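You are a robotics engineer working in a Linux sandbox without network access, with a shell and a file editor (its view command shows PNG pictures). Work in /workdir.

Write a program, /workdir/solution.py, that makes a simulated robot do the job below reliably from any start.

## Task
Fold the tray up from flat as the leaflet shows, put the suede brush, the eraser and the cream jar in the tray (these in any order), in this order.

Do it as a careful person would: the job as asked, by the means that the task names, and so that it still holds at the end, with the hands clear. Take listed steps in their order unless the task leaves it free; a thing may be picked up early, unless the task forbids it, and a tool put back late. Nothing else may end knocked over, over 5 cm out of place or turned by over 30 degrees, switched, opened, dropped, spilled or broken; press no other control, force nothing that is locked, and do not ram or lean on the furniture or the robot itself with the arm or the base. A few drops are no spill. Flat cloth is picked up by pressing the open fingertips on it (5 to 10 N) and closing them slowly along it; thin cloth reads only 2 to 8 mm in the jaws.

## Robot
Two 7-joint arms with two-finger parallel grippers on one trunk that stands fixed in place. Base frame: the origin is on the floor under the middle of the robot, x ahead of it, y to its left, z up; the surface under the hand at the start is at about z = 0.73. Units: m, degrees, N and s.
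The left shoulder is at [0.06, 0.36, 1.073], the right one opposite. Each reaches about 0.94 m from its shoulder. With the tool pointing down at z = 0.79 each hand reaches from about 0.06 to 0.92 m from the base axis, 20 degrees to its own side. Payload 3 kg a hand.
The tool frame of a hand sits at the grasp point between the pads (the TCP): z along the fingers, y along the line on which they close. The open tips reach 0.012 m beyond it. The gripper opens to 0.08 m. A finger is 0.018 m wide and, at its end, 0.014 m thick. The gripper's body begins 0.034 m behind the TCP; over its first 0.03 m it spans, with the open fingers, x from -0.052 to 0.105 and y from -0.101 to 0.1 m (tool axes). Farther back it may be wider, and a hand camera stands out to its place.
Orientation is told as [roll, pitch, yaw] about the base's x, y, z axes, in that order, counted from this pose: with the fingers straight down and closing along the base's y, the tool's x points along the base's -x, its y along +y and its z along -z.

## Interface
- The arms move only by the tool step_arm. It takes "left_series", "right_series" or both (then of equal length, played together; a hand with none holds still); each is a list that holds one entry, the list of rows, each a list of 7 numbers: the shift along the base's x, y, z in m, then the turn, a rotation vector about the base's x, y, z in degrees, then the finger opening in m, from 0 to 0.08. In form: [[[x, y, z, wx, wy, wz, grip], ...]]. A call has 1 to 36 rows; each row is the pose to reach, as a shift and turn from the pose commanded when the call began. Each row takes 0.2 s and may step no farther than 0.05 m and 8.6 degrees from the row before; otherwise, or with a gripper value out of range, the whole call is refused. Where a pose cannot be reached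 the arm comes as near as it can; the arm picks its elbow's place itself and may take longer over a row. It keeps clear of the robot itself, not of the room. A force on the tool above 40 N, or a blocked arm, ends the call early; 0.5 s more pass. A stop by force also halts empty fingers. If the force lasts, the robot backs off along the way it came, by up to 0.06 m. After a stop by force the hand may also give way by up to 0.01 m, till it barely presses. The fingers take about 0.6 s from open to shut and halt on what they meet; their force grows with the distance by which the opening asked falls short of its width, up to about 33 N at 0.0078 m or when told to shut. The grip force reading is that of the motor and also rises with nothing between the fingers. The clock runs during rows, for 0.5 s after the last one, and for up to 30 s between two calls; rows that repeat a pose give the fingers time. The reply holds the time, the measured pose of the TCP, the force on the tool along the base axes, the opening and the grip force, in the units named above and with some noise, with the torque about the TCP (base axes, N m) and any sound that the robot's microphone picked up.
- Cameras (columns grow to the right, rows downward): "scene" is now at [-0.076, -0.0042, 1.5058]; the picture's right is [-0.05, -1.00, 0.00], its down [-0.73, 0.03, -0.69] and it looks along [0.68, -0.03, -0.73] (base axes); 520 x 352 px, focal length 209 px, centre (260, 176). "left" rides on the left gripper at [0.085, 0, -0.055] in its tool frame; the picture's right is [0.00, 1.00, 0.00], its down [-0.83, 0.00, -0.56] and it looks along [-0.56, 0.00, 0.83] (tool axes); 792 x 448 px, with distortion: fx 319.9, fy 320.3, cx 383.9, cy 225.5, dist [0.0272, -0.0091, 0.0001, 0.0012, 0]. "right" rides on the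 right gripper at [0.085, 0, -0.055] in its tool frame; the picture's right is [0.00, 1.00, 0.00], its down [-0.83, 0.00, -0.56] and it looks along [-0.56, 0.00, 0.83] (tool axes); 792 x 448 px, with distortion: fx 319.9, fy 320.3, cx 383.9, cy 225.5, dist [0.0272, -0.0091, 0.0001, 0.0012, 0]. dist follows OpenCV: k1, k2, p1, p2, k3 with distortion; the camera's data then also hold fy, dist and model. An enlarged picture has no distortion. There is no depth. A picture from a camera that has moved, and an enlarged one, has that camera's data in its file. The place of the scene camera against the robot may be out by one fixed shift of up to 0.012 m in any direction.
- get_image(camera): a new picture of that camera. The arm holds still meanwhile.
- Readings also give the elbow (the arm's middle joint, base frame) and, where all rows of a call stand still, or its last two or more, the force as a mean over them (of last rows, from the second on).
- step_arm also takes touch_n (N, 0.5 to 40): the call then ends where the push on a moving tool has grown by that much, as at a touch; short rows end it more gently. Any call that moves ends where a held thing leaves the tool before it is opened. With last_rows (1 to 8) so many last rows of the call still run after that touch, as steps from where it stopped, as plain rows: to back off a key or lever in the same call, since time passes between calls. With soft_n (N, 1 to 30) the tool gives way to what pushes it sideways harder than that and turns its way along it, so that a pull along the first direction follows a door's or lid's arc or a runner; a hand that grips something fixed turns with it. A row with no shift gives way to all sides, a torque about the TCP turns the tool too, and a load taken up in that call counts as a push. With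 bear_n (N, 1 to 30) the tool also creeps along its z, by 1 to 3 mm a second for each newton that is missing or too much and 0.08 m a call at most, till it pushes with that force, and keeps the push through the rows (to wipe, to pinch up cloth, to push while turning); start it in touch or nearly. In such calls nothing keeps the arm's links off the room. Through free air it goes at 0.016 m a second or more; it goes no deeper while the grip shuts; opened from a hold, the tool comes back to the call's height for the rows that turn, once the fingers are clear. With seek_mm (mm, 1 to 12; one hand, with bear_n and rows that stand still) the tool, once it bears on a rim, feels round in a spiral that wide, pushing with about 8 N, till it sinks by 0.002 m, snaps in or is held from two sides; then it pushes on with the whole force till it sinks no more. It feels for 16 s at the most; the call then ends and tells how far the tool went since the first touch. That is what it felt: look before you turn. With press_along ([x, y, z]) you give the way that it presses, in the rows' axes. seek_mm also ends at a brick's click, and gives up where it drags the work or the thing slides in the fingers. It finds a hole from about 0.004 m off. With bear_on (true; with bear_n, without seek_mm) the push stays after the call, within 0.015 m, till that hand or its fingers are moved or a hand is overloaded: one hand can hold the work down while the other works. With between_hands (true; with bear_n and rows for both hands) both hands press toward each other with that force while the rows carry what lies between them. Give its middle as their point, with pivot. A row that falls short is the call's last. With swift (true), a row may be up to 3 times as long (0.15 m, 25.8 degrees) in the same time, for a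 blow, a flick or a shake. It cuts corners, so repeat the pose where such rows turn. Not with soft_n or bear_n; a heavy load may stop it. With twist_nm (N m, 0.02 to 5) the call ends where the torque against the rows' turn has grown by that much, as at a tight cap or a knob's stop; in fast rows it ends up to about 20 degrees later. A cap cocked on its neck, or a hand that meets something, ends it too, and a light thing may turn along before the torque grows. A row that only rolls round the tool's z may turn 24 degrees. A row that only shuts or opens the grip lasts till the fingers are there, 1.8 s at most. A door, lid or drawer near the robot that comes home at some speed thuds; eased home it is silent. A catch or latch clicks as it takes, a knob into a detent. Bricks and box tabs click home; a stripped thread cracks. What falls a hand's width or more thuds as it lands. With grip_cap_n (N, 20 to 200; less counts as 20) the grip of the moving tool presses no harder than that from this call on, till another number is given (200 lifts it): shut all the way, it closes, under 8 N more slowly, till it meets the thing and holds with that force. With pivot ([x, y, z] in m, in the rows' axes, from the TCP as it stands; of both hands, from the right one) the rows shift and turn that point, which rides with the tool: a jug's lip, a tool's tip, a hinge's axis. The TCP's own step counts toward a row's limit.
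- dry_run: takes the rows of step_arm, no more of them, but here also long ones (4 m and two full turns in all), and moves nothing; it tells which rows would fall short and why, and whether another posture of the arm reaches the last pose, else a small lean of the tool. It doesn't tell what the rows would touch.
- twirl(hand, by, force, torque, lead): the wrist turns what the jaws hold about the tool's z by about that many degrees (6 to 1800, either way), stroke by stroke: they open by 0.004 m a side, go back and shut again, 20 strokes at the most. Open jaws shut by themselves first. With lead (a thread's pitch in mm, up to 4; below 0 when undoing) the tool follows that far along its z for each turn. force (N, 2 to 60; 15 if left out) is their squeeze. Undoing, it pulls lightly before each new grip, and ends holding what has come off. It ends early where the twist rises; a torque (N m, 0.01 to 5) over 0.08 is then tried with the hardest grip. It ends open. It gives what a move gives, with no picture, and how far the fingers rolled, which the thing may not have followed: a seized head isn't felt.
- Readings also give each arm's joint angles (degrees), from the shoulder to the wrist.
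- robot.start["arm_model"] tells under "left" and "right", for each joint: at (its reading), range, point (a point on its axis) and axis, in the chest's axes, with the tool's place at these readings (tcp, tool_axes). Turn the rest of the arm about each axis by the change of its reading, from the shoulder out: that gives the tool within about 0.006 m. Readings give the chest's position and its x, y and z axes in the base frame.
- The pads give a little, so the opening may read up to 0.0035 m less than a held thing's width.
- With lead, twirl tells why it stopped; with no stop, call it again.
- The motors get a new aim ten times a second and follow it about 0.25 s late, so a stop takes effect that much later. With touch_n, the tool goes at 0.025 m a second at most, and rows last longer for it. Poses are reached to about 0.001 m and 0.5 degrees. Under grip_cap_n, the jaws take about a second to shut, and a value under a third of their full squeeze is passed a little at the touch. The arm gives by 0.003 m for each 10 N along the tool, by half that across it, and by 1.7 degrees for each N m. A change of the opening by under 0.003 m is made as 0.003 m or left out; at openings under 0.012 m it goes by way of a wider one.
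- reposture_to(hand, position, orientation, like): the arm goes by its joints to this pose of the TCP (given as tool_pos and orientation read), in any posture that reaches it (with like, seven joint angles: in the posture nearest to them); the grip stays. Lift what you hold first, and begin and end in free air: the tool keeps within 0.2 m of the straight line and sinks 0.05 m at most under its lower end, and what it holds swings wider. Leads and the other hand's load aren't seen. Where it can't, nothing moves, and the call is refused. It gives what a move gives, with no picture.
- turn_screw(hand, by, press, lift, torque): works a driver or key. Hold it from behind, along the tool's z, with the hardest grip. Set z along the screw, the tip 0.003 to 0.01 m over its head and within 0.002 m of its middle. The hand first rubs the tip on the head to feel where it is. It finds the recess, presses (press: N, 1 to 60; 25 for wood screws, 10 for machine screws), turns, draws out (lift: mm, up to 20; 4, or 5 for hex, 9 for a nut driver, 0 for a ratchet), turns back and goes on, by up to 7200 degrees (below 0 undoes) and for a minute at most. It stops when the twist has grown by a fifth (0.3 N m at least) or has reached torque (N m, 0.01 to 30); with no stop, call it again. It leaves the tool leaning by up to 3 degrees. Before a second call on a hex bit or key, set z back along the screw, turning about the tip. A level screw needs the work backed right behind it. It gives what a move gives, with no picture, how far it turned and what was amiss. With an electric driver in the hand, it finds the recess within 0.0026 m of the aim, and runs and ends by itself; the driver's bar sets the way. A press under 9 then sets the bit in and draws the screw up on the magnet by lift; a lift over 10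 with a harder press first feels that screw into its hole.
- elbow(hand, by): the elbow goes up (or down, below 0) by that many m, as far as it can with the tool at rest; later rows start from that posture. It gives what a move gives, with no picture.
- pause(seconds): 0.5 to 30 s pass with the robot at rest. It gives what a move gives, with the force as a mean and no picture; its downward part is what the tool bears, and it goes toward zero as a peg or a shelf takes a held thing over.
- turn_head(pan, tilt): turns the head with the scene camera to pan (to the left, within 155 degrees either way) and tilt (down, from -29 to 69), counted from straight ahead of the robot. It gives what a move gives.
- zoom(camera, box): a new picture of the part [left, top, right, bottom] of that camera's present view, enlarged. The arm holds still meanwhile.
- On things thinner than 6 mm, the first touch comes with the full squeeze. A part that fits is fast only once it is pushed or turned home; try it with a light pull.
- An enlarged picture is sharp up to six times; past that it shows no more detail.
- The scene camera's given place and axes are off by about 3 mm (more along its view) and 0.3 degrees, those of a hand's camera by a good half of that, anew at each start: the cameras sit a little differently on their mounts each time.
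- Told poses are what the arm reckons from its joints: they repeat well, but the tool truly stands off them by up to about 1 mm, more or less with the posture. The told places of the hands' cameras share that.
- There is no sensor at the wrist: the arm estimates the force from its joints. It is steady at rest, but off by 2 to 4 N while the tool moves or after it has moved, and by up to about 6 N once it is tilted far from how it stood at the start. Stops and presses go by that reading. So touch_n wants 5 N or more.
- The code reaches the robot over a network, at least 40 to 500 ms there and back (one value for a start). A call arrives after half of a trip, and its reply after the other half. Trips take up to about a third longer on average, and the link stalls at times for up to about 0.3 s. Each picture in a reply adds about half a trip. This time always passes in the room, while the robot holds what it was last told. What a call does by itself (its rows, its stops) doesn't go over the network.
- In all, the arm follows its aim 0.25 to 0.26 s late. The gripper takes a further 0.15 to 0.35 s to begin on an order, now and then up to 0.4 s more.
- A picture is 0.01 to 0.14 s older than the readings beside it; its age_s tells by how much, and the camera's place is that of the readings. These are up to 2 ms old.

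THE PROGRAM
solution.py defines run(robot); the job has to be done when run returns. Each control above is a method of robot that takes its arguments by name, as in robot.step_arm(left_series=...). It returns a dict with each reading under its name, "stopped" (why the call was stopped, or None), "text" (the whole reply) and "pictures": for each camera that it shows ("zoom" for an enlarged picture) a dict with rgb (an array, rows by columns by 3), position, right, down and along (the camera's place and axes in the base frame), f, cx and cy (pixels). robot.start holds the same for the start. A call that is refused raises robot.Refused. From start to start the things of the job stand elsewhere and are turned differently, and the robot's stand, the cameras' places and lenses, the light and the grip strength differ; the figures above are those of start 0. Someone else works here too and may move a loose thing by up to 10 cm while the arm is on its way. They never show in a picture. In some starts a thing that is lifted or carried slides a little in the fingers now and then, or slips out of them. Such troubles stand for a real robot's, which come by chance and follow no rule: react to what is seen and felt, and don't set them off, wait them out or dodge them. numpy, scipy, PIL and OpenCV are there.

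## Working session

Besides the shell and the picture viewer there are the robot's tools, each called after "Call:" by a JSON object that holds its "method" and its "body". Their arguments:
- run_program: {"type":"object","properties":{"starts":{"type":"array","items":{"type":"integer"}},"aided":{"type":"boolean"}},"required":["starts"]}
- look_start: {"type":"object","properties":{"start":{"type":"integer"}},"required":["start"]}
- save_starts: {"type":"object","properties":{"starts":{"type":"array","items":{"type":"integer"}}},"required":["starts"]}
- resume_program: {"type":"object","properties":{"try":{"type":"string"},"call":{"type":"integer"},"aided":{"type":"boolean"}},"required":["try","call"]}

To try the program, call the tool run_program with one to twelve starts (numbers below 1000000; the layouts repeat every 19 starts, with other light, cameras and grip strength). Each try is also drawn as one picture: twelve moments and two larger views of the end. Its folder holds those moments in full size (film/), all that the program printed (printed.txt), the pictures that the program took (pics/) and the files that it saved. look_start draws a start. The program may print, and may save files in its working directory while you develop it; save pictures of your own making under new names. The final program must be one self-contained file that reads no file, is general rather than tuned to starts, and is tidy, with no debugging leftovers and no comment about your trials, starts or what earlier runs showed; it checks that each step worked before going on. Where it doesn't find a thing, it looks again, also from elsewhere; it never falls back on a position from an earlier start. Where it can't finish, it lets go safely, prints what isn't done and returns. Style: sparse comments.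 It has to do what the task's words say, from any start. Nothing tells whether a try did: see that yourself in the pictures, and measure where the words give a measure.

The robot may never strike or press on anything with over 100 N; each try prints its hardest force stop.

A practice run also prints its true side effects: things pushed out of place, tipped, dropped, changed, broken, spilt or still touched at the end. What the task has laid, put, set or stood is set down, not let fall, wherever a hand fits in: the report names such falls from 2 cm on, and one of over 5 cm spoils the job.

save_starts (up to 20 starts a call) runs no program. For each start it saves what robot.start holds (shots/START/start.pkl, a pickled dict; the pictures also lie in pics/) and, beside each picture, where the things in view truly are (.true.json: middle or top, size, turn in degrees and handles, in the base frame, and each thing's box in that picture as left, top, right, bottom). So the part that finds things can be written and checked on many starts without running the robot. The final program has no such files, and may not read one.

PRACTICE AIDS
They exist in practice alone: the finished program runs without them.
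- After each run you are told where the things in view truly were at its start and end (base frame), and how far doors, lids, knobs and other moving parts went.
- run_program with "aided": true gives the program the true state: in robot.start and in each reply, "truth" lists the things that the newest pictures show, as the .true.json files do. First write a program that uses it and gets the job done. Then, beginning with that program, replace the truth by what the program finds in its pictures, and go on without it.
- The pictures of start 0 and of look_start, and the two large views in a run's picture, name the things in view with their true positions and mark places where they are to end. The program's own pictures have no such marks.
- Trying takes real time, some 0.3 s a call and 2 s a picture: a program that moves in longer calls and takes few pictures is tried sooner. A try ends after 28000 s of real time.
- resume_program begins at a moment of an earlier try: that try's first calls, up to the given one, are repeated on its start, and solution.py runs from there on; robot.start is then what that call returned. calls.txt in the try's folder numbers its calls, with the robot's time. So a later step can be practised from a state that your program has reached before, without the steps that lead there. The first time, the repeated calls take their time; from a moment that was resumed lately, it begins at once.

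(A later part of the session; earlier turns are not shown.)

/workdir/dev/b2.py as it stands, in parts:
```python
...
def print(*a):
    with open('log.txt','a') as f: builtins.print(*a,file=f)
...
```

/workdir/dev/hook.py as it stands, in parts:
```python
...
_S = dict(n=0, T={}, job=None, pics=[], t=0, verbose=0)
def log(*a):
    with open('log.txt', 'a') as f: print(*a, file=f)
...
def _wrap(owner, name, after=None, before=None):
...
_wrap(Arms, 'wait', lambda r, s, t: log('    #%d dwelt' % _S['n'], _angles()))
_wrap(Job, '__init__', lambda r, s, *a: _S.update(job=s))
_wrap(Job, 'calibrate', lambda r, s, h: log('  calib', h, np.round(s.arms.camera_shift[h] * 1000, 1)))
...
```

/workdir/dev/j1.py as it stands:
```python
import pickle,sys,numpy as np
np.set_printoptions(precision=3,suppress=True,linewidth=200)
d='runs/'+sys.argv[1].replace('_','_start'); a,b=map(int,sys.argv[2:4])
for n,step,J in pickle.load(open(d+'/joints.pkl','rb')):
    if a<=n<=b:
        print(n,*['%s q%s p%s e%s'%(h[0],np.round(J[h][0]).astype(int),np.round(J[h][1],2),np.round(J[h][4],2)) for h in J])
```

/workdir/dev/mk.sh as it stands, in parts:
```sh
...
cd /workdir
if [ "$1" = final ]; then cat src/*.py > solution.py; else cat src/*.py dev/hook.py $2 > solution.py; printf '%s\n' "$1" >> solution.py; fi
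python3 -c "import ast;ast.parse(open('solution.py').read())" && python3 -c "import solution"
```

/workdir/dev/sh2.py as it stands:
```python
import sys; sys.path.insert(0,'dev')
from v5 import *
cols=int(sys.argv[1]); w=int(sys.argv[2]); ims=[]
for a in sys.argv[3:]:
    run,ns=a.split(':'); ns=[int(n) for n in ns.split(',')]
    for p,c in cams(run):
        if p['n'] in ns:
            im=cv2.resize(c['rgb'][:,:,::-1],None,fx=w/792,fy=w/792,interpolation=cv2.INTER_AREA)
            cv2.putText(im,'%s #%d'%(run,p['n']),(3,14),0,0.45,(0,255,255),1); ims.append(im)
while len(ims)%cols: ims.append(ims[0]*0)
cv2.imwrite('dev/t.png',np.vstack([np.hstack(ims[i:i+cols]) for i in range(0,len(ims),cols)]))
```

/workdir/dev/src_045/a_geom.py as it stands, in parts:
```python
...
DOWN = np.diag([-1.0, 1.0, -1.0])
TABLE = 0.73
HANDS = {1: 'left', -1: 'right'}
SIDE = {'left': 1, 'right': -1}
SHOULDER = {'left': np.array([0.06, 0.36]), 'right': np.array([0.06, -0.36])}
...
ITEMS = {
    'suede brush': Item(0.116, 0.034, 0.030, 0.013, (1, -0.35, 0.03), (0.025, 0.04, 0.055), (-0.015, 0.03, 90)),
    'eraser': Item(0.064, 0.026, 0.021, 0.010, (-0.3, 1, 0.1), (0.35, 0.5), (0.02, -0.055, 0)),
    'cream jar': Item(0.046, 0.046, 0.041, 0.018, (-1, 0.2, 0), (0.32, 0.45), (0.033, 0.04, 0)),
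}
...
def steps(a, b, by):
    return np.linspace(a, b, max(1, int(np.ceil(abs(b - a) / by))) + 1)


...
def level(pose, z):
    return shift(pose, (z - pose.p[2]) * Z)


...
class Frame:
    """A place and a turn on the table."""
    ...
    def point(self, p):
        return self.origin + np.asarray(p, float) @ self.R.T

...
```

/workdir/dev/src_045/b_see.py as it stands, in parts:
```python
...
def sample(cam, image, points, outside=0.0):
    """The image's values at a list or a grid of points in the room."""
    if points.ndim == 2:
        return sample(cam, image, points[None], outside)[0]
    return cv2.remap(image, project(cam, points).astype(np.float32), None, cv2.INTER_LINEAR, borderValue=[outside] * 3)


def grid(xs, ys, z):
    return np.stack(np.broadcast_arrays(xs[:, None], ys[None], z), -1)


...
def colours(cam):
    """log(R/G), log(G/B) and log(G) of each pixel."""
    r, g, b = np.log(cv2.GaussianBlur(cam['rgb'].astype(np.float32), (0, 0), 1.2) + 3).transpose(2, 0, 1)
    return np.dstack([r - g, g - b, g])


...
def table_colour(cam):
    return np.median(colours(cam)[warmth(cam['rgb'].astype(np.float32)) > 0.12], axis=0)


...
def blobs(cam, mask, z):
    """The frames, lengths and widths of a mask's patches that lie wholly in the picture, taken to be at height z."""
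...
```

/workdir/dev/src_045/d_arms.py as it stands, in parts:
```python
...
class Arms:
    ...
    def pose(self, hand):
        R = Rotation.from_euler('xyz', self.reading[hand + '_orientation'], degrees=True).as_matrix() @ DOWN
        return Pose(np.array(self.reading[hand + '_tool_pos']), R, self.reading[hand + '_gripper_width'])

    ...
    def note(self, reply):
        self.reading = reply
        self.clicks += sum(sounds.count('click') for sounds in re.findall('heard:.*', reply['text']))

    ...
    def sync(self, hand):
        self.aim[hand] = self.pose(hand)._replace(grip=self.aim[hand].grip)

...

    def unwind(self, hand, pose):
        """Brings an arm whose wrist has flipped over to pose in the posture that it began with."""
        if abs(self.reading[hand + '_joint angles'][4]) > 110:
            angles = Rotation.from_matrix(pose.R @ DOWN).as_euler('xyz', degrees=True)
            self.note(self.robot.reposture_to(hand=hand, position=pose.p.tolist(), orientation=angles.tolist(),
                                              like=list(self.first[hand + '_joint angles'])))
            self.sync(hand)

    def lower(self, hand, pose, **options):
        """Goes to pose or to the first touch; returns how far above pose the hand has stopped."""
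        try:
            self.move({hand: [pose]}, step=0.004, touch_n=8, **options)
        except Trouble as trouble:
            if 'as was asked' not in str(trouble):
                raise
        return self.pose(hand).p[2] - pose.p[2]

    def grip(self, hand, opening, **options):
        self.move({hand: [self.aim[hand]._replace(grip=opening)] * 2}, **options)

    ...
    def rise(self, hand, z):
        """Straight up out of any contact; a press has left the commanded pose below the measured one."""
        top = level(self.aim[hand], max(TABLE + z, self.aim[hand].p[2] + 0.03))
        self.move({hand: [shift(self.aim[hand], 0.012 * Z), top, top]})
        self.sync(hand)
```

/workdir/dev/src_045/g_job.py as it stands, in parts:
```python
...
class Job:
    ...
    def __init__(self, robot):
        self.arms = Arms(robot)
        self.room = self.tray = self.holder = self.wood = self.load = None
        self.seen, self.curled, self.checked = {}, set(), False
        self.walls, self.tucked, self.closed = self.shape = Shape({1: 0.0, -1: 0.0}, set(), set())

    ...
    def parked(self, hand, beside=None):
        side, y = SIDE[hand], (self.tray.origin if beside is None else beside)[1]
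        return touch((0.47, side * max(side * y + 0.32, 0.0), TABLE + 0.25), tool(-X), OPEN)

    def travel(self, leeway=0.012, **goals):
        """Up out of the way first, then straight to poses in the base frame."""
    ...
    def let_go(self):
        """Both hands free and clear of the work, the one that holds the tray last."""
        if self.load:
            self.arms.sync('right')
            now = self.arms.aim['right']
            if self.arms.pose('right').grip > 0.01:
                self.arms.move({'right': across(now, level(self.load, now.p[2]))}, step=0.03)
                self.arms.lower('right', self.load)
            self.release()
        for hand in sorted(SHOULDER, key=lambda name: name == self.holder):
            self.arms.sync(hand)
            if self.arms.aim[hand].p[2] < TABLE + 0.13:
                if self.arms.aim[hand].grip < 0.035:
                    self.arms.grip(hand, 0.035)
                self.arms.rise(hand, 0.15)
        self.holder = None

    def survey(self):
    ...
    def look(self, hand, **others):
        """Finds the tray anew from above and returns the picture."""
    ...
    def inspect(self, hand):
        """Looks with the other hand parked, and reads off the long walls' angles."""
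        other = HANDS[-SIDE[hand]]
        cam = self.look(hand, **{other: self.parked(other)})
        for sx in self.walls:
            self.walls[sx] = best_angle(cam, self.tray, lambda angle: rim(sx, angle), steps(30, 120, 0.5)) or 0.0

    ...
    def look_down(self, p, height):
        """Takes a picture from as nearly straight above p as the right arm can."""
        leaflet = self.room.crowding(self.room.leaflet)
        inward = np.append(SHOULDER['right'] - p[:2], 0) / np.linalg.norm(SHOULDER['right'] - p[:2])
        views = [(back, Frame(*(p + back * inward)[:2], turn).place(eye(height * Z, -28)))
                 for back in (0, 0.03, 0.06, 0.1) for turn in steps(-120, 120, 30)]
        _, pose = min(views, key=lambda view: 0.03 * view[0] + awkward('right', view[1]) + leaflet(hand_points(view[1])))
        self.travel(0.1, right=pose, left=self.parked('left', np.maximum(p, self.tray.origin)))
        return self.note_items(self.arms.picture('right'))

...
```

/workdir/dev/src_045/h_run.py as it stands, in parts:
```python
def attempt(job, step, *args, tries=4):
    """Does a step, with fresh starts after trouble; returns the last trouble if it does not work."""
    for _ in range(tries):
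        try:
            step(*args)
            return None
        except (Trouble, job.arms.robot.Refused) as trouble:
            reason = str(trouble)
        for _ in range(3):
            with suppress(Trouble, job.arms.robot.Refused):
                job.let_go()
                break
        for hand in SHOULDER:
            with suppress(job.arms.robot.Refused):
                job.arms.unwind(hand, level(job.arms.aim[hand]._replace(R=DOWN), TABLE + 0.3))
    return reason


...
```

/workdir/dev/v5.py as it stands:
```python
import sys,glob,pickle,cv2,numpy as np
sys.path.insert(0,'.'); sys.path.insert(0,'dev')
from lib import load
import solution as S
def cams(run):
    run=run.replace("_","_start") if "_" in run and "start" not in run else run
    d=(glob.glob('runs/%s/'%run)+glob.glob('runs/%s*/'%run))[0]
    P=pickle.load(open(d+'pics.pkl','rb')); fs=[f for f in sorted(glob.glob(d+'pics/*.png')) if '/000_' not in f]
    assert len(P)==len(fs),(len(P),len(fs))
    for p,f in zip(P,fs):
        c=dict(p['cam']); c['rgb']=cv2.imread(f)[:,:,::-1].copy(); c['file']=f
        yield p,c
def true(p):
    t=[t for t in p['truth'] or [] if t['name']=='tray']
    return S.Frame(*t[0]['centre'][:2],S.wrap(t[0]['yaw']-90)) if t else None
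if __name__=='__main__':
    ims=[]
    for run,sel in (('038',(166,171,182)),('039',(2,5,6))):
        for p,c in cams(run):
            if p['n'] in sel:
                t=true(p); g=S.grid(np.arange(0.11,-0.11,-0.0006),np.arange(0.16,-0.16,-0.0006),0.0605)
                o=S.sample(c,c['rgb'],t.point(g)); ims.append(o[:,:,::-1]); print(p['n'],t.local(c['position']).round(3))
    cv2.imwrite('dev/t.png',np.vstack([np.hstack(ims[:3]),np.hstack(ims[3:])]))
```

```bash
cd /workdir; grep -n -E "brush|==|TROUBLE|grasp|slot" runs/045_start1/log.txt | sed -n '/fetch_tray/,$p' | cut -c1-150 | head -70
```

```text
238:#204 t=489 == fetch_tray ()
242:#206 t=493 == put ('suede brush',)
243:#206 t=493 == check ()
245:  #208 suede brush (0.404 0.102 88.8) base 0.01 err [-289 -312] 29 (0.755, 0)
246:#208 t=496 == fetch_tray ()
248:  #210 suede brush (0.397 0.102 -90.0) base 0.01 err [-286 -319] 30 (0.755, 0)
249:  grasp [-0.014  0.     0.025] heading 180 tilt 0 0.048
253:  #216 suede brush (0.493 -0.011 -5.4) base 0.00 err [-236 -179] -65 (0.755, 0)
257:  #218 suede brush (0.409 0.097 -90.0) base 0.01 err [-287 -306] 30 (0.755, 0)
260:  #222 suede brush (0.549 0.200 -7.5) base 0.00 err [-447 -236] -68 (0.755, 0)
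262:  #223 TROUBLE Trouble('a pose is out of reach') | bw=90 fw=90 lbe=90 lfe=90 liw=89 low=90 lwt=91 rbe=90 rfe=90 riw=90 row=90 rwt=89
263:#223 t=523 == put ('suede brush',)
264:#223 t=523 == check ()
266:  #225 suede brush (0.404 0.109 85.7) base 0.01 err [-295 -316] 26 (0.755, 0)
267:#225 t=526 == fetch_tray ()
269:  #227 suede brush (0.397 0.091 88.4) base 0.01 err [-276 -313] 28 (0.755, 0)
270:  grasp [0.014 0.    0.025] heading -0 tilt 0 0.048
273:  #231 suede brush (0.394 0.101 84.7) base 0.01 err [-283 -321] 25 (0.755, 0)
274:  grasp [0.    0.    0.025] heading -0 tilt 0 0.048
277:  #235 suede brush (0.398 0.132 87.7) base 0.01 err [-312 -333] 28 (0.755, 0)
279:  #237 suede brush (0.398 0.108 88.0) base 0.01 err [-291 -321] 28 (0.755, 0)
280:  grasp [0.014 0.    0.025] heading -0 tilt 0 0.048
282:  #239 TROUBLE Trouble('the suede brush does not stay where it was seen') | bw=90 fw=90 lbe=90 lfe=90 liw=89 low=90 lwt=91 rbe=90 rfe=90 riw=90 ro
284:#240 t=549 == put ('eraser',)
285:#240 t=549 == check ()
287:  #242 suede brush (0.407 0.118 88.5) base 0.01 err [-305 -318] 28 (0.755, 0)
288:#242 t=553 == fetch_tray ()
290:  #244 suede brush (0.531 -0.305 59.9) base 0.01 err [0 1] -0 (0.755, 0)
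293:  grasp [0.    0.    0.022] heading -0 tilt 0 0.052
295:  #246 suede brush (0.532 -0.301 59.0) base 0.01 err [-4  0] -1 (0.755, 0)
301:  slot [ 0.022 -0.055  0.028] heading -0
308:#255 t=582 == check ()
310:  #258 suede brush (0.405 0.128 86.4) base 0.01 err [-313 -325] 26 (0.755, 0)
312:#258 t=585 == put ('cream jar',)
313:#258 t=585 == fetch_tray ()
316:  grasp [0.   0.   0.03] heading -60 tilt 0 0.072
322:  slot [0.031 0.04  0.028] heading -0
329:#271 t=616 == check ()
333:#274 t=619 == put ('suede brush',)
334:#274 t=619 == fetch_tray ()
339:  #278 suede brush (0.492 -0.012 -5.4) base 0.00 err [-235 -179] -65 (0.755, 0)
343:  #280 suede brush (0.409 0.135 83.8) base 0.01 err [-321 -325] 24 (0.755, 0)
346:  #282 suede brush (0.399 0.143 85.0) base 0.01 err [-322 -337] 25 (0.755, 0)
349:  grasp [0.    0.    0.025] heading -0 tilt 0 0.048
356:  #288 suede brush (0.494 -0.013 -8.9) base 0.00 err [-235 -177] -69 (0.755, 0)
360:  #290 suede brush (0.411 0.121 89.2) base 0.01 err [-310 -316] 29 (0.755, 0)
369:  #296 suede brush (0.531 -0.305 60.3) base 0.01 err [-1  1] 0 (0.755, 0)
371:  #298 suede brush (0.531 -0.305 59.4) base 0.01 err [0 1] -1 (0.755, 0)
372:  grasp [0.    0.    0.025] heading -0 tilt 0 0.06
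374:  #300 suede brush (0.531 -0.302 57.7) base 0.01 err [-4 -1] -2 (0.755, 0)
378:  slot [-0.022  0.015  0.028] heading 90
390:#314 t=701 == check ()
392:  #317 suede brush (0.485 0.119 81.3) base 0.00 err [0 0] 1 (0.748, 0)
395:#317 t=706 == put ('eraser',)
396:#317 t=706 == put ('cream jar',)
397:#317 t=706 == put ('suede brush',)
398:#317 t=706 == put ('eraser',)
399:#317 t=706 == put ('cream jar',)
```

```bash
cd /workdir; python3 dev/sh2.py 2 700 045_1:208,216,222,298,317,227
```

```text
(no output)
```

View /workdir/dev/t.png

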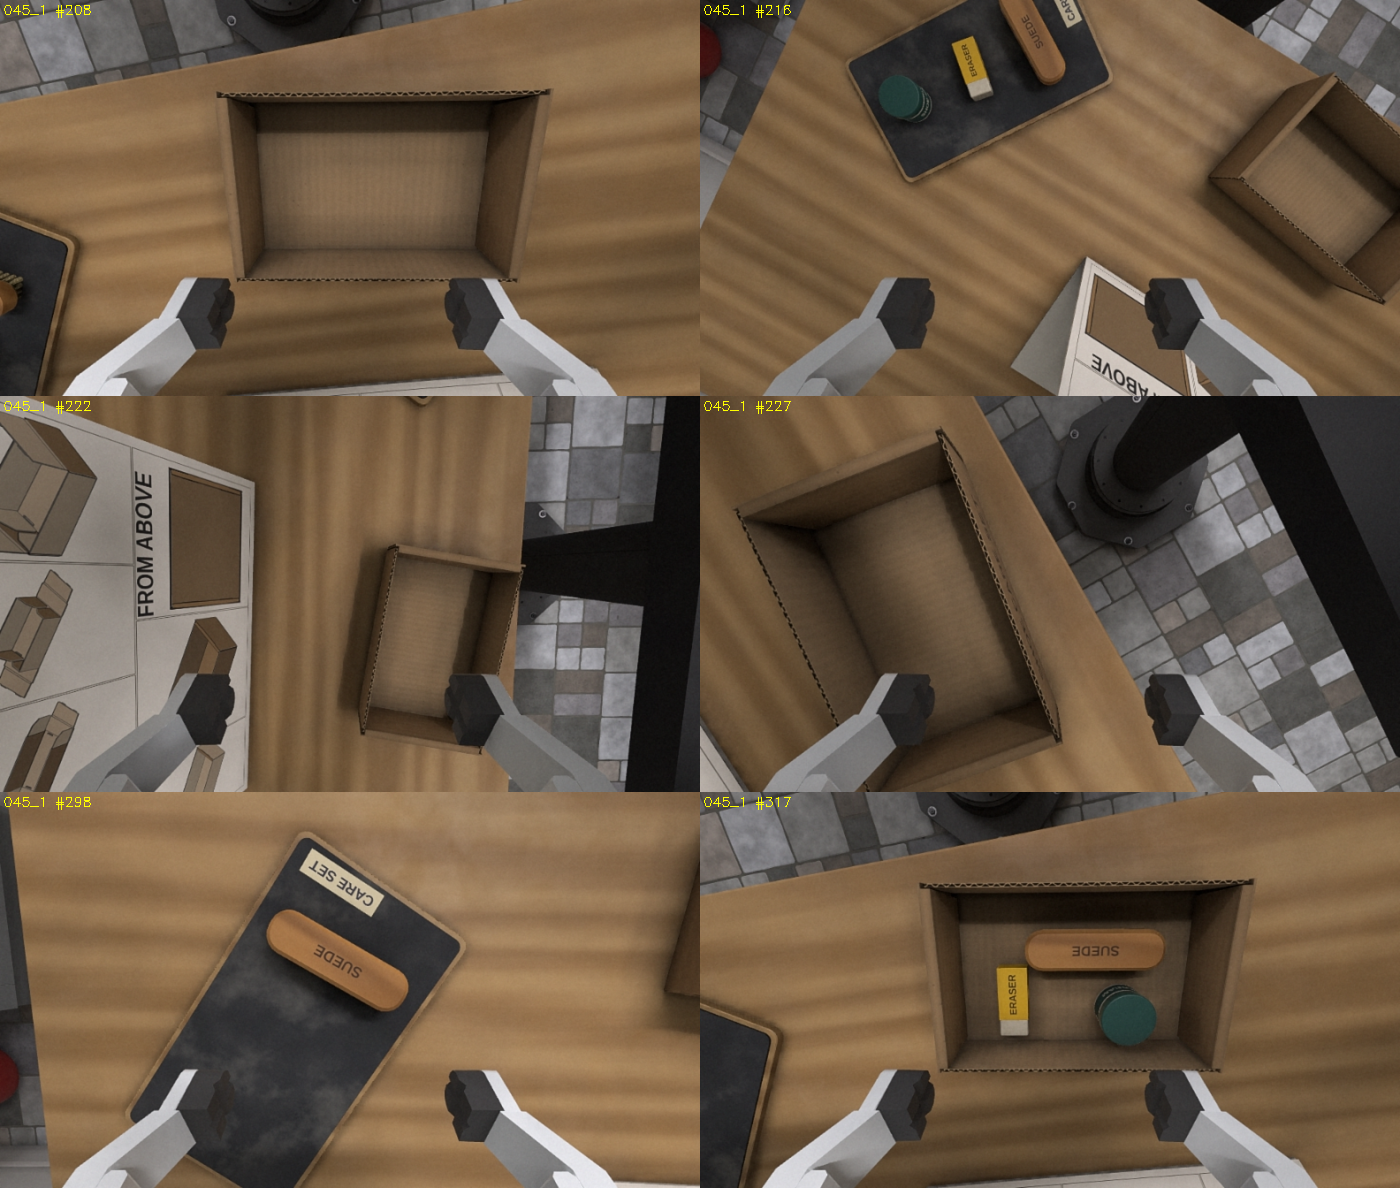

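```bash
cd /workdir; cat src/a_geom.py src/b_see.py > dev/see_only.py; cat > dev/v13.py <<'E'
import sys; sys.path.insert(0,'dev')
from v5 import *
import see_only as N
from multiprocessing import Pool
def one(run):
    out=[]
    L=list(cams(run)); wood=S.table_colour(L[1][1]); last={}
    name='suede brush'; item=N.ITEMS[name]; z=N.BOARD+0.7*item.height
    for p,c in L:
        for t in p['truth'] or []: last[t['name']]=t
        if 'right' not in c['file'] or name not in last: continue
        if p['n']>6 and len(p.get('closed',(1,2)))<2: continue
        T=last[name]
        if T['centre'][2]>0.78: continue
        col=N.colours(c)-wood
        like=cv2.GaussianBlur(col@np.float32(item.hue),(0,0),1.2); like[(col[...,2]<-1.5)|(like>0.22)]=0
        for least in item.levels:
            for f,l,w in N.blobs(c,like>least,z):
                if not(0.6<l/item.length<1.6 and 0.4<w/item.width<1.9): continue
                good=np.linalg.norm(f.origin[:2]-T['centre'][:2])<0.03
                g=N.grid(N.steps(-0.35,0.35,0.05)*l,N.steps(-0.25,0.25,0.1)*w,z)
                v=np.median(N.sample(c,col,f.point(g)).reshape(-1,3),0); k=np.median(N.sample(c,like,f.point(g)))
                g2=N.grid(N.steps(-0.35,0.35,0.05)*l,np.array([-1,1])*(w/2+0.008),z)
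                k2=np.median(N.sample(c,like,f.point(g2)),0).max()
                out.append((run,p['n'],good,least,l,w,k,k2,*v,T['centre'][2]))
    return out
if __name__=='__main__':
    runs=[d.split('/')[1] for d in sorted(glob.glob('runs/04[25]_*/'))]
    R=sum(Pool(8).map(one,runs),[]); pickle.dump(R,open('dev/brush.pkl','wb'))
    for run in runs:
        for good in (True,False):
            for inside in ((False,True) if good else (None,)):
                A=np.array([r[4:11] for r in R if r[0]==run and r[2]==good and (inside is None or (r[11]<0.752)==inside)])
                if len(A): print(run,'in ' if inside else 'out' if good else 'BAD',len(A),'like %.3f-%.3f'%(A[:,2].min(),A[:,2].max()),'side %.3f-%.3f'%(A[:,3].min(),A[:,3].max()),'rg %.3f-%.3f'%(A[:,4].min(),A[:,4].max()),'gb %.2f-%.2f'%(A[:,5].min(),A[:,5].max()),'g %.2f-%.2f'%(A[:,6].min(),A[:,6].max()))
E
nproc; time python3 dev/v13.py
```

```text
2
042_start1 out 3 like 0.082-0.082 side -0.105--0.083 rg 0.110-0.111 gb 0.09-0.10 g -0.00-0.01
042_start11 out 15 like 0.061-0.071 side -0.131--0.104 rg 0.104-0.125 gb 0.08-0.15 g -0.38--0.22
042_start11 in  75 like 0.067-0.076 side -0.023-0.000 rg 0.069-0.121 gb -0.03-0.13 g -0.36--0.13
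042_start16 out 15 like 0.064-0.077 side -0.122-0.000 rg 0.050-0.111 gb -0.06-0.13 g -0.20-0.03
042_start16 in  15 like 0.078-0.083 side -0.019--0.004 rg 0.110-0.126 gb 0.09-0.13 g -0.08-0.06
042_start17 out 6 like 0.068-0.069 side -0.121--0.087 rg 0.116-0.119 gb 0.13-0.14 g -0.19--0.16
042_start18 out 6 like 0.068-0.071 side -0.116-0.000 rg 0.112-0.116 gb 0.12-0.12 g -0.16--0.14
042_start2 out 15 like 0.063-0.073 side -0.124-0.000 rg 0.099-0.118 gb 0.08-0.13 g -0.34--0.12
042_start2 in  15 like 0.070-0.080 side -0.022--0.004 rg 0.117-0.134 gb 0.11-0.16 g -0.29--0.05
042_start2 BAD 1 like 0.026-0.026 side 0.027-0.027 rg 0.058-0.058 gb 0.05-0.05 g -0.47--0.47
042_start3 out 15 like 0.071-0.077 side -0.119--0.061 rg 0.088-0.114 gb 0.04-0.12 g -0.20--0.09
042_start3 in  21 like 0.073-0.078 side -0.029--0.002 rg 0.110-0.125 gb 0.10-0.14 g -0.17--0.02
042_start3 BAD 5 like 0.026-0.031 side 0.005-0.013 rg -0.004-0.060 gb -0.07-0.05 g -0.49-0.24
042_start4 out 3 like 0.078-0.078 side -0.123-0.000 rg 0.084-0.086 gb 0.02-0.02 g 0.07-0.08
045_start1 out 18 like 0.059-0.085 side -0.112-0.000 rg 0.017-0.111 gb -0.11-0.10 g -0.17-0.25
045_start1 in  3 like 0.081-0.082 side -0.024-0.000 rg 0.111-0.113 gb 0.09-0.10 g -0.07--0.05
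045_start1 BAD 22 like 0.025-0.032 side -0.002-0.033 rg 0.002-0.080 gb -0.07-0.07 g -0.69-0.23
045_start10 out 6 like 0.065-0.074 side -0.129--0.110 rg 0.108-0.115 gb 0.11-0.13 g -0.16-0.08
045_start12 out 15 like 0.074-0.080 side -0.118--0.102 rg 0.100-0.117 gb 0.08-0.11 g -0.20--0.02
045_start12 in  15 like 0.074-0.084 side -0.017--0.003 rg 0.106-0.133 gb 0.09-0.14 g -0.22--0.05
045_start12 BAD 5 like 0.028-0.034 side 0.001-0.009 rg 0.013-0.075 gb -0.05-0.07 g -0.57--0.02
045_start13 out 15 like 0.064-0.071 side -0.123-0.000 rg 0.096-0.105 gb 0.08-0.11 g -0.14--0.01
045_start13 in  15 like 0.071-0.075 side -0.028--0.006 rg 0.107-0.115 gb 0.10-0.12 g -0.08-0.02
045_start14 out 15 like 0.071-0.079 side -0.119--0.087 rg 0.101-0.134 gb 0.06-0.16 g -0.30--0.09
045_start14 in  14 like 0.076-0.081 side -0.020-0.002 rg 0.115-0.134 gb 0.11-0.14 g -0.27--0.08
045_start14 BAD 7 like 0.027-0.032 side 0.000-0.013 rg 0.017-0.071 gb -0.04-0.05 g -0.69--0.09
045_start17 out 15 like 0.063-0.070 side -0.124-0.000 rg 0.101-0.120 gb 0.08-0.14 g -0.33--0.16
045_start17 in  15 like 0.068-0.072 side -0.029--0.012 rg 0.108-0.126 gb 0.10-0.14 g -0.29--0.18
045_start18 out 15 like 0.068-0.077 side -0.118-0.000 rg 0.099-0.115 gb 0.07-0.13 g -0.17--0.02
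045_start18 in  15 like 0.068-0.073 side -0.022--0.009 rg 0.113-0.124 gb 0.12-0.13 g -0.25--0.14
045_start4 out 3 like 0.079-0.080 side -0.107--0.084 rg 0.086-0.088 gb 0.02-0.02 g 0.07-0.08
045_start6 out 15 like 0.068-0.078 side -0.122--0.114 rg 0.099-0.116 gb 0.05-0.12 g -0.19--0.05
045_start6 in  15 like 0.074-0.082 side -0.022--0.007 rg 0.110-0.125 gb 0.09-0.14 g -0.13-0.04
045_start6 BAD 2 like 0.025-0.027 side 0.011-0.012 rg 0.007-0.009 gb -0.05--0.05 g 0.01-0.08
045_start7 out 15 like 0.067-0.079 side -0.111--0.047 rg 0.107-0.125 gb 0.07-0.14 g -0.17-0.17
045_start7 in  15 like 0.073-0.078 side -0.017--0.010 rg 0.111-0.125 gb 0.10-0.16 g -0.02-0.03
045_start7 BAD 6 like 0.026-0.029 side 0.008-0.013 rg 0.008-0.071 gb -0.03-0.09 g -0.39-0.23
045_start8 out 15 like 0.065-0.072 side -0.122--0.101 rg 0.108-0.117 gb 0.10-0.12 g -0.34--0.12
045_start8 in  15 like 0.075-0.078 side -0.019--0.005 rg 0.111-0.128 gb 0.10-0.14 g -0.10--0.05
045_start9 out 15 like 0.070-0.076 side -0.112--0.076 rg 0.102-0.116 gb 0.09-0.13 g -0.16--0.05
045_start9 in  15 like 0.075-0.080 side -0.024--0.009 rg 0.112-0.127 gb 0.11-0.14 g -0.13--0.05
real	0m27.260s
user	0m38.752s
sys	0m13.329s
```

```bash
cd /workdir; sed -n 255,263p runs/045_start1/log.txt | cut -c1-260; python3 dev/j1.py 045_1 215 224 | cut -c1-200
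```

```text
  #216 cream jar (0.668 -0.402 -90.0) base 0.01 err [2 2] 34 (0.76, 0)
    #217 l[-90 310 250] F[-3 -2 -1] w79 r[ 42 -84 151] F[-1  1  2] w80 | bw=90 fw=90 lbe=90 lfe=90 liw=89 low=90 lwt=91 rbe=90 rfe=90 riw=90 row=90 rwt=89 (0.505 0.101 -10.0)
  #218 suede brush (0.409 0.097 -90.0) base 0.01 err [-287 -306] 30 (0.755, 0)
    #219 l[-90 310 250] F[-1 -2  0] w79 r[-79  20 151] F[ 0 -1  2] w80 | bw=90 fw=90 lbe=90 lfe=90 liw=89 low=90 lwt=91 rbe=90 rfe=90 riw=90 row=90 rwt=89 (0.505 0.101 -10.0)
    #221 l[-90 309 250] F[-1 -2 -1] w79 r[124 -37 281] F[-1  0  2] w80 | bw=90 fw=90 lbe=90 lfe=90 liw=89 low=90 lwt=91 rbe=90 rfe=90 riw=90 row=90 rwt=89 (0.505 0.101 -10.0)
  #222 suede brush (0.549 0.200 -7.5) base 0.00 err [-447 -236] -68 (0.755, 0)
  #223 right hand out of reach, approached as far as the arm can: row 5 (row 5: the arm is stretched; short by 0.009 m and 8.0 degrees)
  #223 TROUBLE Trouble('a pose is out of reach') | bw=90 fw=90 lbe=90 lfe=90 liw=89 low=90 lwt=91 rbe=90 rfe=90 riw=90 row=90 rwt=89
#223 t=523 == put ('suede brush',)
215 l q[-22 -17  13 149   6  48 -13] p[0.47 0.42 0.99] e[0.05 0.34 1.4 ] r q[ 15  47   3  53  -9 108 -13] p[ 0.7  -0.2   1.02] e[ 0.34 -0.28  1.23]
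217 l q[-21 -17  13 149   6  48 -13] p[0.47 0.42 0.99] e[0.05 0.34 1.4 ] r q[29 39 11 86 -3 83 10] p[0.54 0.01 0.89] e[ 0.28 -0.22  1.27]
219 l q[-21 -17  13 149   6  48 -13] p[0.47 0.42 0.99] e[0.05 0.34 1.4 ] r q[ 42  44  17  79 -13  87   1] p[0.43 0.14 0.89] e[ 0.25 -0.16  1.25]
221 l q[-21 -17  13 149   6  48 -13] p[0.47 0.42 0.99] e[0.05 0.34 1.4 ] r q[ 35  45  13  58 -29  98 -43] p[0.62 0.05 1.02] e[ 0.28 -0.18  1.24]
223 l q[-27 -12   6 145   2  47 -22] p[0.47 0.52 0.99] e[0.08 0.36 1.4 ] r q[ 39  65  10  25 -21 116 -26] p[0.61 0.07 1.  ] e[ 0.3  -0.15  1.13]
224 l q[-21 -17  12 149   5  47 -12] p[0.47 0.42 0.99] e[0.05 0.34 1.4 ] r q[28 31 14 98  8 64 46] p[0.51 0.07 0.92] e[ 0.26 -0.24  1.3 ]
```

```bash
cd /workdir; python3 - <<'E'
import re
def sub(f,a,b):
    s=open(f).read(); assert s.count(a)==1,(f,a,s.count(a)); open(f,'w').write(s.replace(a,b))
sub('src/a_geom.py',"(0.025, 0.04, 0.055)","(0.042, 0.055)")
s=open('src/d_arms.py').read()
a=s.index('    def unwind'); b=s.index('    def lower')
s=s[:a]+'''    def wound(self, hand):
        """Whether the first and third joint have turned against each other, or the wrist has flipped over."""
        q = self.reading[hand + '_joint angles']
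        return min(q[0], -q[2]) > 25 or min(-q[0], q[2]) > 25 or abs(q[4]) > 110

    def reposture(self, hand, pose):
        angles = Rotation.from_matrix(pose.R @ DOWN).as_euler('xyz', degrees=True)
        with suppress(self.robot.Refused):
            self.note(self.robot.reposture_to(hand=hand, position=pose.p.tolist(), orientation=angles.tolist(),
                                              like=list(self.first[hand + '_joint angles'])))
            self.sync(hand)

'''+s[b:]
open('src/d_arms.py','w').write(s)
sub('src/g_job.py','''        for hand in sorted(SHOULDER, key=lambda name: name == self.holder):
            self.arms.sync(hand)
            if self.arms.aim[hand].p[2] < TABLE + 0.13:
                if self.arms.aim[hand].grip < 0.035:
                    self.arms.grip(hand, 0.035)
                self.arms.rise(hand, 0.15)
        self.holder = None
''','''        hands = sorted(SHOULDER, key=lambda name: name == self.holder)
        self.holder = None
        with suppress(Trouble):
            self.withdraw(hands[0])
        for hand in reversed(hands):
            self.withdraw(hand)
        self.unwind()

    def withdraw(self, hand):
        self.arms.sync(hand)
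        if self.arms.aim[hand].p[2] < TABLE + 0.13:
            if self.arms.aim[hand].grip < 0.035:
                self.arms.grip(hand, 0.035)
            self.arms.rise(hand, 0.15)

    def unwind(self):
        """An arm that has wound up holds its elbow in the other's way; parked, it takes its first posture again."""
        wound = [hand for hand in SHOULDER if self.arms.wound(hand)]
        if wound:
            self.travel(0.3, **{hand: self.parked(hand) for hand in SHOULDER})
        for hand in wound:
            self.arms.reposture(hand, self.parked(hand))
''')
sub('src/g_job.py','''        other = HANDS[-SIDE[hand]]
        cam = self.look(hand, **{other: self.parked(other)})
''','''        other = HANDS[-SIDE[hand]]
        self.unwind()
        cam = self.look(hand, **{other: self.parked(other)})
''')
sub('src/g_job.py','''        self.room = self.tray = self.holder = self.wood = self.load = None
''','''        self.tray = Frame(0.6, 0.0)
        self.room = self.holder = self.wood = self.load = None
''')
sub('src/g_job.py',"self.travel(0.1, right=pose, left=","self.travel(0.3, right=pose, left=")
sub('src/h_run.py','''        for hand in SHOULDER:
            with suppress(job.arms.robot.Refused):
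                job.arms.unwind(hand, level(job.arms.aim[hand]._replace(R=DOWN), TABLE + 0.3))
''','')
sub('dev/hook.py',"_wrap(Job, '__init__'","_wrap(Arms, 'reposture', lambda r, s, h, p: log('  #%d reposture' % _S['n'], h, np.round(s.reading[h + '_joint angles'])), lambda s, h, p: log('  wound', h, np.round(s.reading[h + '_joint angles'])))\n_wrap(Job, '__init__'")
E
sh dev/mk.sh "STRICT=False; VERBOSE=('end_wall','long_wall','ears','put','prepare','fetch_tray')"
```

```text
(no output)
```

Call:
{"method": "run_program", "body": {"starts": [4,10,13,19,21,22,24,30,34,35,39,56], "aided": true}}

```text
start 4: the program ran to its end; ended at 608 s after 287 calls; force stops 0; side effects: none; picture: runs/047_start4/film.png
truly, at the start (base frame, m): tray middle [0.501, 0.215, 0.731], turned 78.0 degrees; suede brush middle [0.506, -0.241, 0.755], turned -106.0 degrees; tray inside top [0.497, 0.216, 0.733], turned 78.0 degrees; eraser middle [0.581, -0.268, 0.75], turned -117.0 degrees; cream jar middle [0.663, -0.298, 0.76], turned -110.0 degrees; tray front wall middle [0.6, 0.195, 0.731], turned to 0.0 degrees (shut 90.0, open 0.0); tray leaflet middle [0.808, 0.157, 0.863], turned -72.0 degrees; tray left front ear middle [0.569, 0.056, 0.731], turned to 0.0 degrees (shut 90.0, open 0.0); tray right front ear middle [0.628, 0.334, 0.731], turned to 0.0 degrees (shut 90.0, open 0.0); tray left outer wall middle [0.472, 0.076, 0.731], turned to 0.0 degrees (shut 90.0, open 0.0); tray right outer wall middle [0.531, 0.355, 0.731], turned to 0.0 degrees (shut 90.0, open 0.0); tray left wall top middle [0.465, 0.044, 0.731], turned to 0.0 degrees (shut 90.0, open 0.0); small black work board middle [0.576, -0.266, 0.735], turned -110.0 degrees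; tray back wall middle [0.403, 0.236, 0.731], turned to 0.0 degrees (shut 90.0, open 0.0); tray right wall top middle [0.537, 0.387, 0.731], turned to 0.0 degrees (shut 90.0, open 0.0); tray left inner wall middle [0.459, 0.013, 0.731], turned to 0.0 degrees (shut 90.0, open 0.0)
truly, at the end (base frame, m): tray middle [0.434, 0.198, 0.731], turned 80.0 degrees; suede brush middle [0.424, 0.232, 0.748], turned -100.0 degrees; tray inside top [0.43, 0.199, 0.733], turned 80.0 degrees; eraser middle [0.449, 0.141, 0.743], turned 170.0 degrees; cream jar middle [0.47, 0.232, 0.753], turned -120.0 degrees; tray left wall top middle [0.415, 0.09, 0.79], turned to 88.5 degrees (shut 90.0, open 0.0); tray front wall middle [0.504, 0.186, 0.761], turned to 89.9 degrees (shut 90.0, open 0.0); tray left inner wall middle [0.415, 0.093, 0.761], turned to 90.8 degrees (shut 90.0, open 0.0); tray left outer wall middle [0.414, 0.086, 0.761], turned to 89.5 degrees (shut 90.0, open 0.0); tray back wall middle [0.364, 0.211, 0.761], turned to 90.2 degrees (shut 90.0, open 0.0); tray left back ear middle [0.376, 0.097, 0.759], turned to 89.6 degrees (shut 90.0, open 0.0); tray right wall top middle [0.453, 0.307, 0.789], turned to 90.7 degrees (shut 90.0, open 0.0); tray right inner wall middle [0.453, 0.303, 0.761], turned to 88.6 degrees (shut 90.0, open 0.0); tray right outer wall middle [0.454, 0.31, 0.761], turned to 89.5 degrees (shut 90.0, open 0.0); tray right back ear middle [0.415, 0.313, 0.759], turned to 89.6 degrees (shut 90.0, open 0.0); tray leaflet middle [0.808, 0.157, 0.863], turned -72.0 degrees
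truly, parts that move: tray front wall turns from 90 (shut) to 0 (open) degrees: 0 at the start, 0 to 157.7 on the way, 89.9 at the end; tray left front ear turns from 90 (shut) to 0 (open) degrees: 0 at the start, -68.2 to 150.6 on the way, 89.6 at the end; tray right front ear turns from 90 (shut) to 0 (open) degrees: 0 at the start, -68.2 to 149.9 on the way, 89.6 at the end; tray left outer wall turns from 90 (shut) to 0 (open) degrees: 0 at the start, -1.8 to 90.5 on the way, 89.5 at the end; tray right outer wall turns from 90 (shut) to 0 (open) degrees: 0 at the start, -0.9 to 90.4 on the way, 89.5 at the end; tray left wall top turns from 90 (shut) to 0 (open) degrees: 0 at the start, 0 to 98.6 on the way, 88.5 at the end; tray back wall turns from 90 (shut) to 0 (open) degrees: 0 at the start, -0.8 to 158.1 on the way, 90.2 at the end; tray right wall top turns from 90 (shut) to 0 (open) degrees: 0 at the start, 0 to 98.7 on the way, 90.7 at the end

start 10: the program ran to its end; ended at 712 s after 288 calls; force stops 0; side effects: none; picture: runs/047_start10/film.png
truly, at the start (base frame, m): tray middle [0.587, 0.214, 0.731], turned 79.0 degrees; suede brush middle [0.711, -0.287, 0.755], turned 85.0 degrees; tray inside top [0.583, 0.215, 0.733], turned 79.0 degrees; eraser middle [0.632, -0.275, 0.75], turned 74.0 degrees; cream jar middle [0.546, -0.262, 0.76], turned 81.0 degrees; small black work board middle [0.637, -0.276, 0.735], turned 81.0 degrees; tray leaflet middle [0.843, 0.126, 0.863], turned -95.0 degrees; tray front wall middle [0.686, 0.195, 0.731], turned to 0.0 degrees (shut 90.0, open 0.0); tray left outer wall middle [0.559, 0.075, 0.731], turned to 0.0 degrees (shut 90.0, open 0.0); tray left front ear middle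 [0.657, 0.056, 0.731], turned to 0.0 degrees (shut 90.0, open 0.0); tray left wall top middle [0.553, 0.043, 0.731], turned to 0.0 degrees (shut 90.0, open 0.0); tray back wall middle [0.489, 0.234, 0.731], turned to 0.0 degrees (shut 90.0, open 0.0); tray left back ear middle [0.462, 0.095, 0.731], turned to 0.0 degrees (shut 90.0, open 0.0); tray left inner wall middle [0.547, 0.012, 0.731], turned to 0.0 degrees (shut 90.0, open 0.0); tray right outer wall middle [0.615, 0.354, 0.731], turned to 0.0 degrees (shut 90.0, open 0.0); tray right front ear middle [0.713, 0.334, 0.731], turned to 0.0 degrees (shut 90.0, open 0.0)
truly, at the end (base frame, m): tray middle [0.483, 0.179, 0.731], turned 70.0 degrees; suede brush middle [0.477, 0.213, 0.748], turned 70.0 degrees; tray inside top [0.479, 0.18, 0.733], turned 70.0 degrees; eraser middle [0.484, 0.119, 0.743], turned -20.0 degrees; cream jar middle [0.526, 0.205, 0.753], turned 50.0 degrees; tray left wall top middle [0.445, 0.075, 0.79], turned to 87.3 degrees (shut 90.0, open 0.0); tray front wall middle [0.55, 0.154, 0.761], turned to 89.4 degrees (shut 90.0, open 0.0); tray left inner wall middle [0.446, 0.079, 0.761], turned to 92.0 degrees (shut 90.0, open 0.0); tray left outer wall middle [0.444, 0.072, 0.761], turned to 89.5 degrees (shut 90.0, open 0.0); tray left front ear middle [0.482, 0.062, 0.76], turned to 89.6 degrees (shut 90.0, open 0.0); tray back wall middle [0.415, 0.203, 0.761], turned to 90.2 degrees (shut 90.0, open 0.0); tray left back ear middle [0.408, 0.088, 0.759], turned to 89.6 degrees (shut 90.0, open 0.0); tray right wall top middle [0.52, 0.282, 0.789], turned to 90.7 degrees (shut 90.0, open 0.0); tray right inner wall middle [0.519, 0.279, 0.761], turned to 88.6 degrees (shut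 90.0, open 0.0); tray right front ear middle [0.557, 0.269, 0.76], turned to 89.6 degrees (shut 90.0, open 0.0); tray right outer wall middle [0.521, 0.285, 0.761], turned to 89.5 degrees (shut 90.0, open 0.0)
truly, parts that move: tray front wall turns from 90 (shut) to 0 (open) degrees: 0 at the start, 0 to 158.4 on the way, 89.4 at the end; tray left outer wall turns from 90 (shut) to 0 (open) degrees: 0 at the start, -2 to 90.5 on the way, 89.5 at the end; tray left front ear turns from 90 (shut) to 0 (open) degrees: 0 at the start, -70.5 to 149.8 on the way, 89.6 at the end; tray left wall top turns from 90 (shut) to 0 (open) degrees: 0 at the start, 0 to 98.8 on the way, 87.3 at the end; tray back wall turns from 90 (shut) to 0 (open) degrees: 0 at the start, -0.7 to 157.6 on the way, 90.2 at the end; tray left back ear turns from 90 (shut) to 0 (open) degrees: 0 at the start, -67.9 to 151.4 on the way, 89.6 at the end; tray left inner wall turns from 90 (shut) to 0 (open) degrees: 0 at the start, 0 to 100.2 on the way, 92 at the end; tray right outer wall turns from 90 (shut) to 0 (open) degrees: 0 at the start, 0 to 90.4 on the way, 89.5 at the end

start 13: the program ran to its end; ended at 784 s after 351 calls; force stops 0; side effects: none; picture: runs/047_start13/film.png
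truly, at the start (base frame, m): tray middle [0.579, 0.316, 0.731], turned -98.0 degrees; suede brush middle [0.637, -0.214, 0.755], turned 51.0 degrees; tray inside top [0.583, 0.315, 0.733], turned -98.0 degrees; eraser middle [0.579, -0.159, 0.75], turned 40.0 degrees; cream jar middle [0.516, -0.099, 0.76], turned 47.0 degrees; tray front wall middle [0.479, 0.329, 0.731], turned to 0.0 degrees (shut 90.0, open 0.0); tray right outer wall middle [0.56, 0.175, 0.731], turned to 0.0 degrees (shut 90.0, open 0.0); tray right front ear middle [0.462, 0.188, 0.731], turned to 0.0 degrees (shut 90.0, open 0.0); tray right wall top middle [0.556, 0.143, 0.731], turned to 0.0 degrees (shut 90.0, open 0.0); small black work board middle [0.582, -0.163, 0.735], turned 47.0 degrees; tray right inner wall middle [0.552, 0.111, 0.731], turned to 0.0 degrees (shut 90.0, open 0.0); tray back wall middle [0.679, 0.303, 0.731], turned to 0.0 degrees (shut 90.0, open 0.0); tray right back ear middle [0.659, 0.162, 0.731], turned to 0.0 degrees (shut 90.0, open 0.0); tray leaflet middle [0.833, 0.263, 0.863], turned -92.0 degrees; tray left outer wall middle [0.598, 0.457, 0.731], turned to 0.0 degrees (shut 90.0, open 0.0); tray left front ear middle [0.499, 0.47, 0.731], turned to 0.0 degrees (shut 90.0, open 0.0)
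truly, at the end (base frame, m): tray middle [0.48, 0.181, 0.731], turned -109.0 degrees; suede brush middle [0.473, 0.216, 0.748], turned 71.0 degrees; tray inside top [0.484, 0.18, 0.733], turned -109.0 degrees; eraser middle [0.482, 0.123, 0.743], turned -19.0 degrees; cream jar middle [0.523, 0.21, 0.753], turned -3.0 degrees; tray right wall top middle [0.443, 0.077, 0.79], turned to 88.6 degrees (shut 90.0, open 0.0); tray back wall middle [0.548, 0.157, 0.761], turned to 89.4 degrees (shut 90.0, open 0.0); tray right inner wall middle [0.445, 0.08, 0.761], turned to 90.7 degrees (shut 90.0, open 0.0); tray right outer wall middle [0.442, 0.074, 0.761], turned to 89.5 degrees (shut 90.0, open 0.0); tray front wall middle [0.412, 0.204, 0.761], turned to 90.1 degrees (shut 90.0, open 0.0); tray right front ear middle [0.406, 0.09, 0.759], turned to 89.6 degrees (shut 90.0, open 0.0); tray left wall top middle [0.516, 0.285, 0.789], turned to 90.8 degrees (shut 90.0, open 0.0); tray left inner wall middle [0.515, 0.281, 0.761], turned to 88.5 degrees (shut 90.0, open 0.0); tray left outer wall middle [0.517, 0.288, 0.761], turned to 89.5 degrees (shut 90.0, open 0.0); tray left front ear middle [0.479, 0.298, 0.759], turned to 89.6 degrees (shut 90.0, open 0.0); small black work board middle [0.582, -0.163, 0.735], turned 47.0 degrees
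truly, parts that move: tray front wall turns from 90 (shut) to 0 (open) degrees: 0 at the start, -0.7 to 158.5 on the way, 90.1 at the end; tray right outer wall turns from 90 (shut) to 0 (open) degrees: 0 at the start, -2.2 to 90.5 on the way, 89.5 at the end; tray right front ear turns from 90 (shut) to 0 (open) degrees: 0 at the start, -70.9 to 148.7 on the way, 89.6 at the end; tray right wall top turns from 90 (shut) to 0 (open) degrees: 0 at the start, 0 to 99.5 on the way, 88.6 at the end; tray right inner wall turns from 90 (shut) to 0 (open) degrees: 0 at the start, 0 to 109.8 on the way, 90.7 at the end; tray back wall turns from 90 (shut) to 0 (open) degrees: 0 at the start, 0 to 158 on the way, 89.4 at the end; tray right back ear turns from 90 (shut) to 0 (open) degrees: 0 at the start, -69 to 148.5 on the way, 89.6 at the end; tray left outer wall turns from 90 (shut) to 0 (open) degrees: 0 at the start, 0 to 90.4 on the way, 89.5 at the end

start 19: the program ran to its end; ended at 393 s after 172 calls; force stops 0; side effects: none; picture: runs/047_start19/film.png
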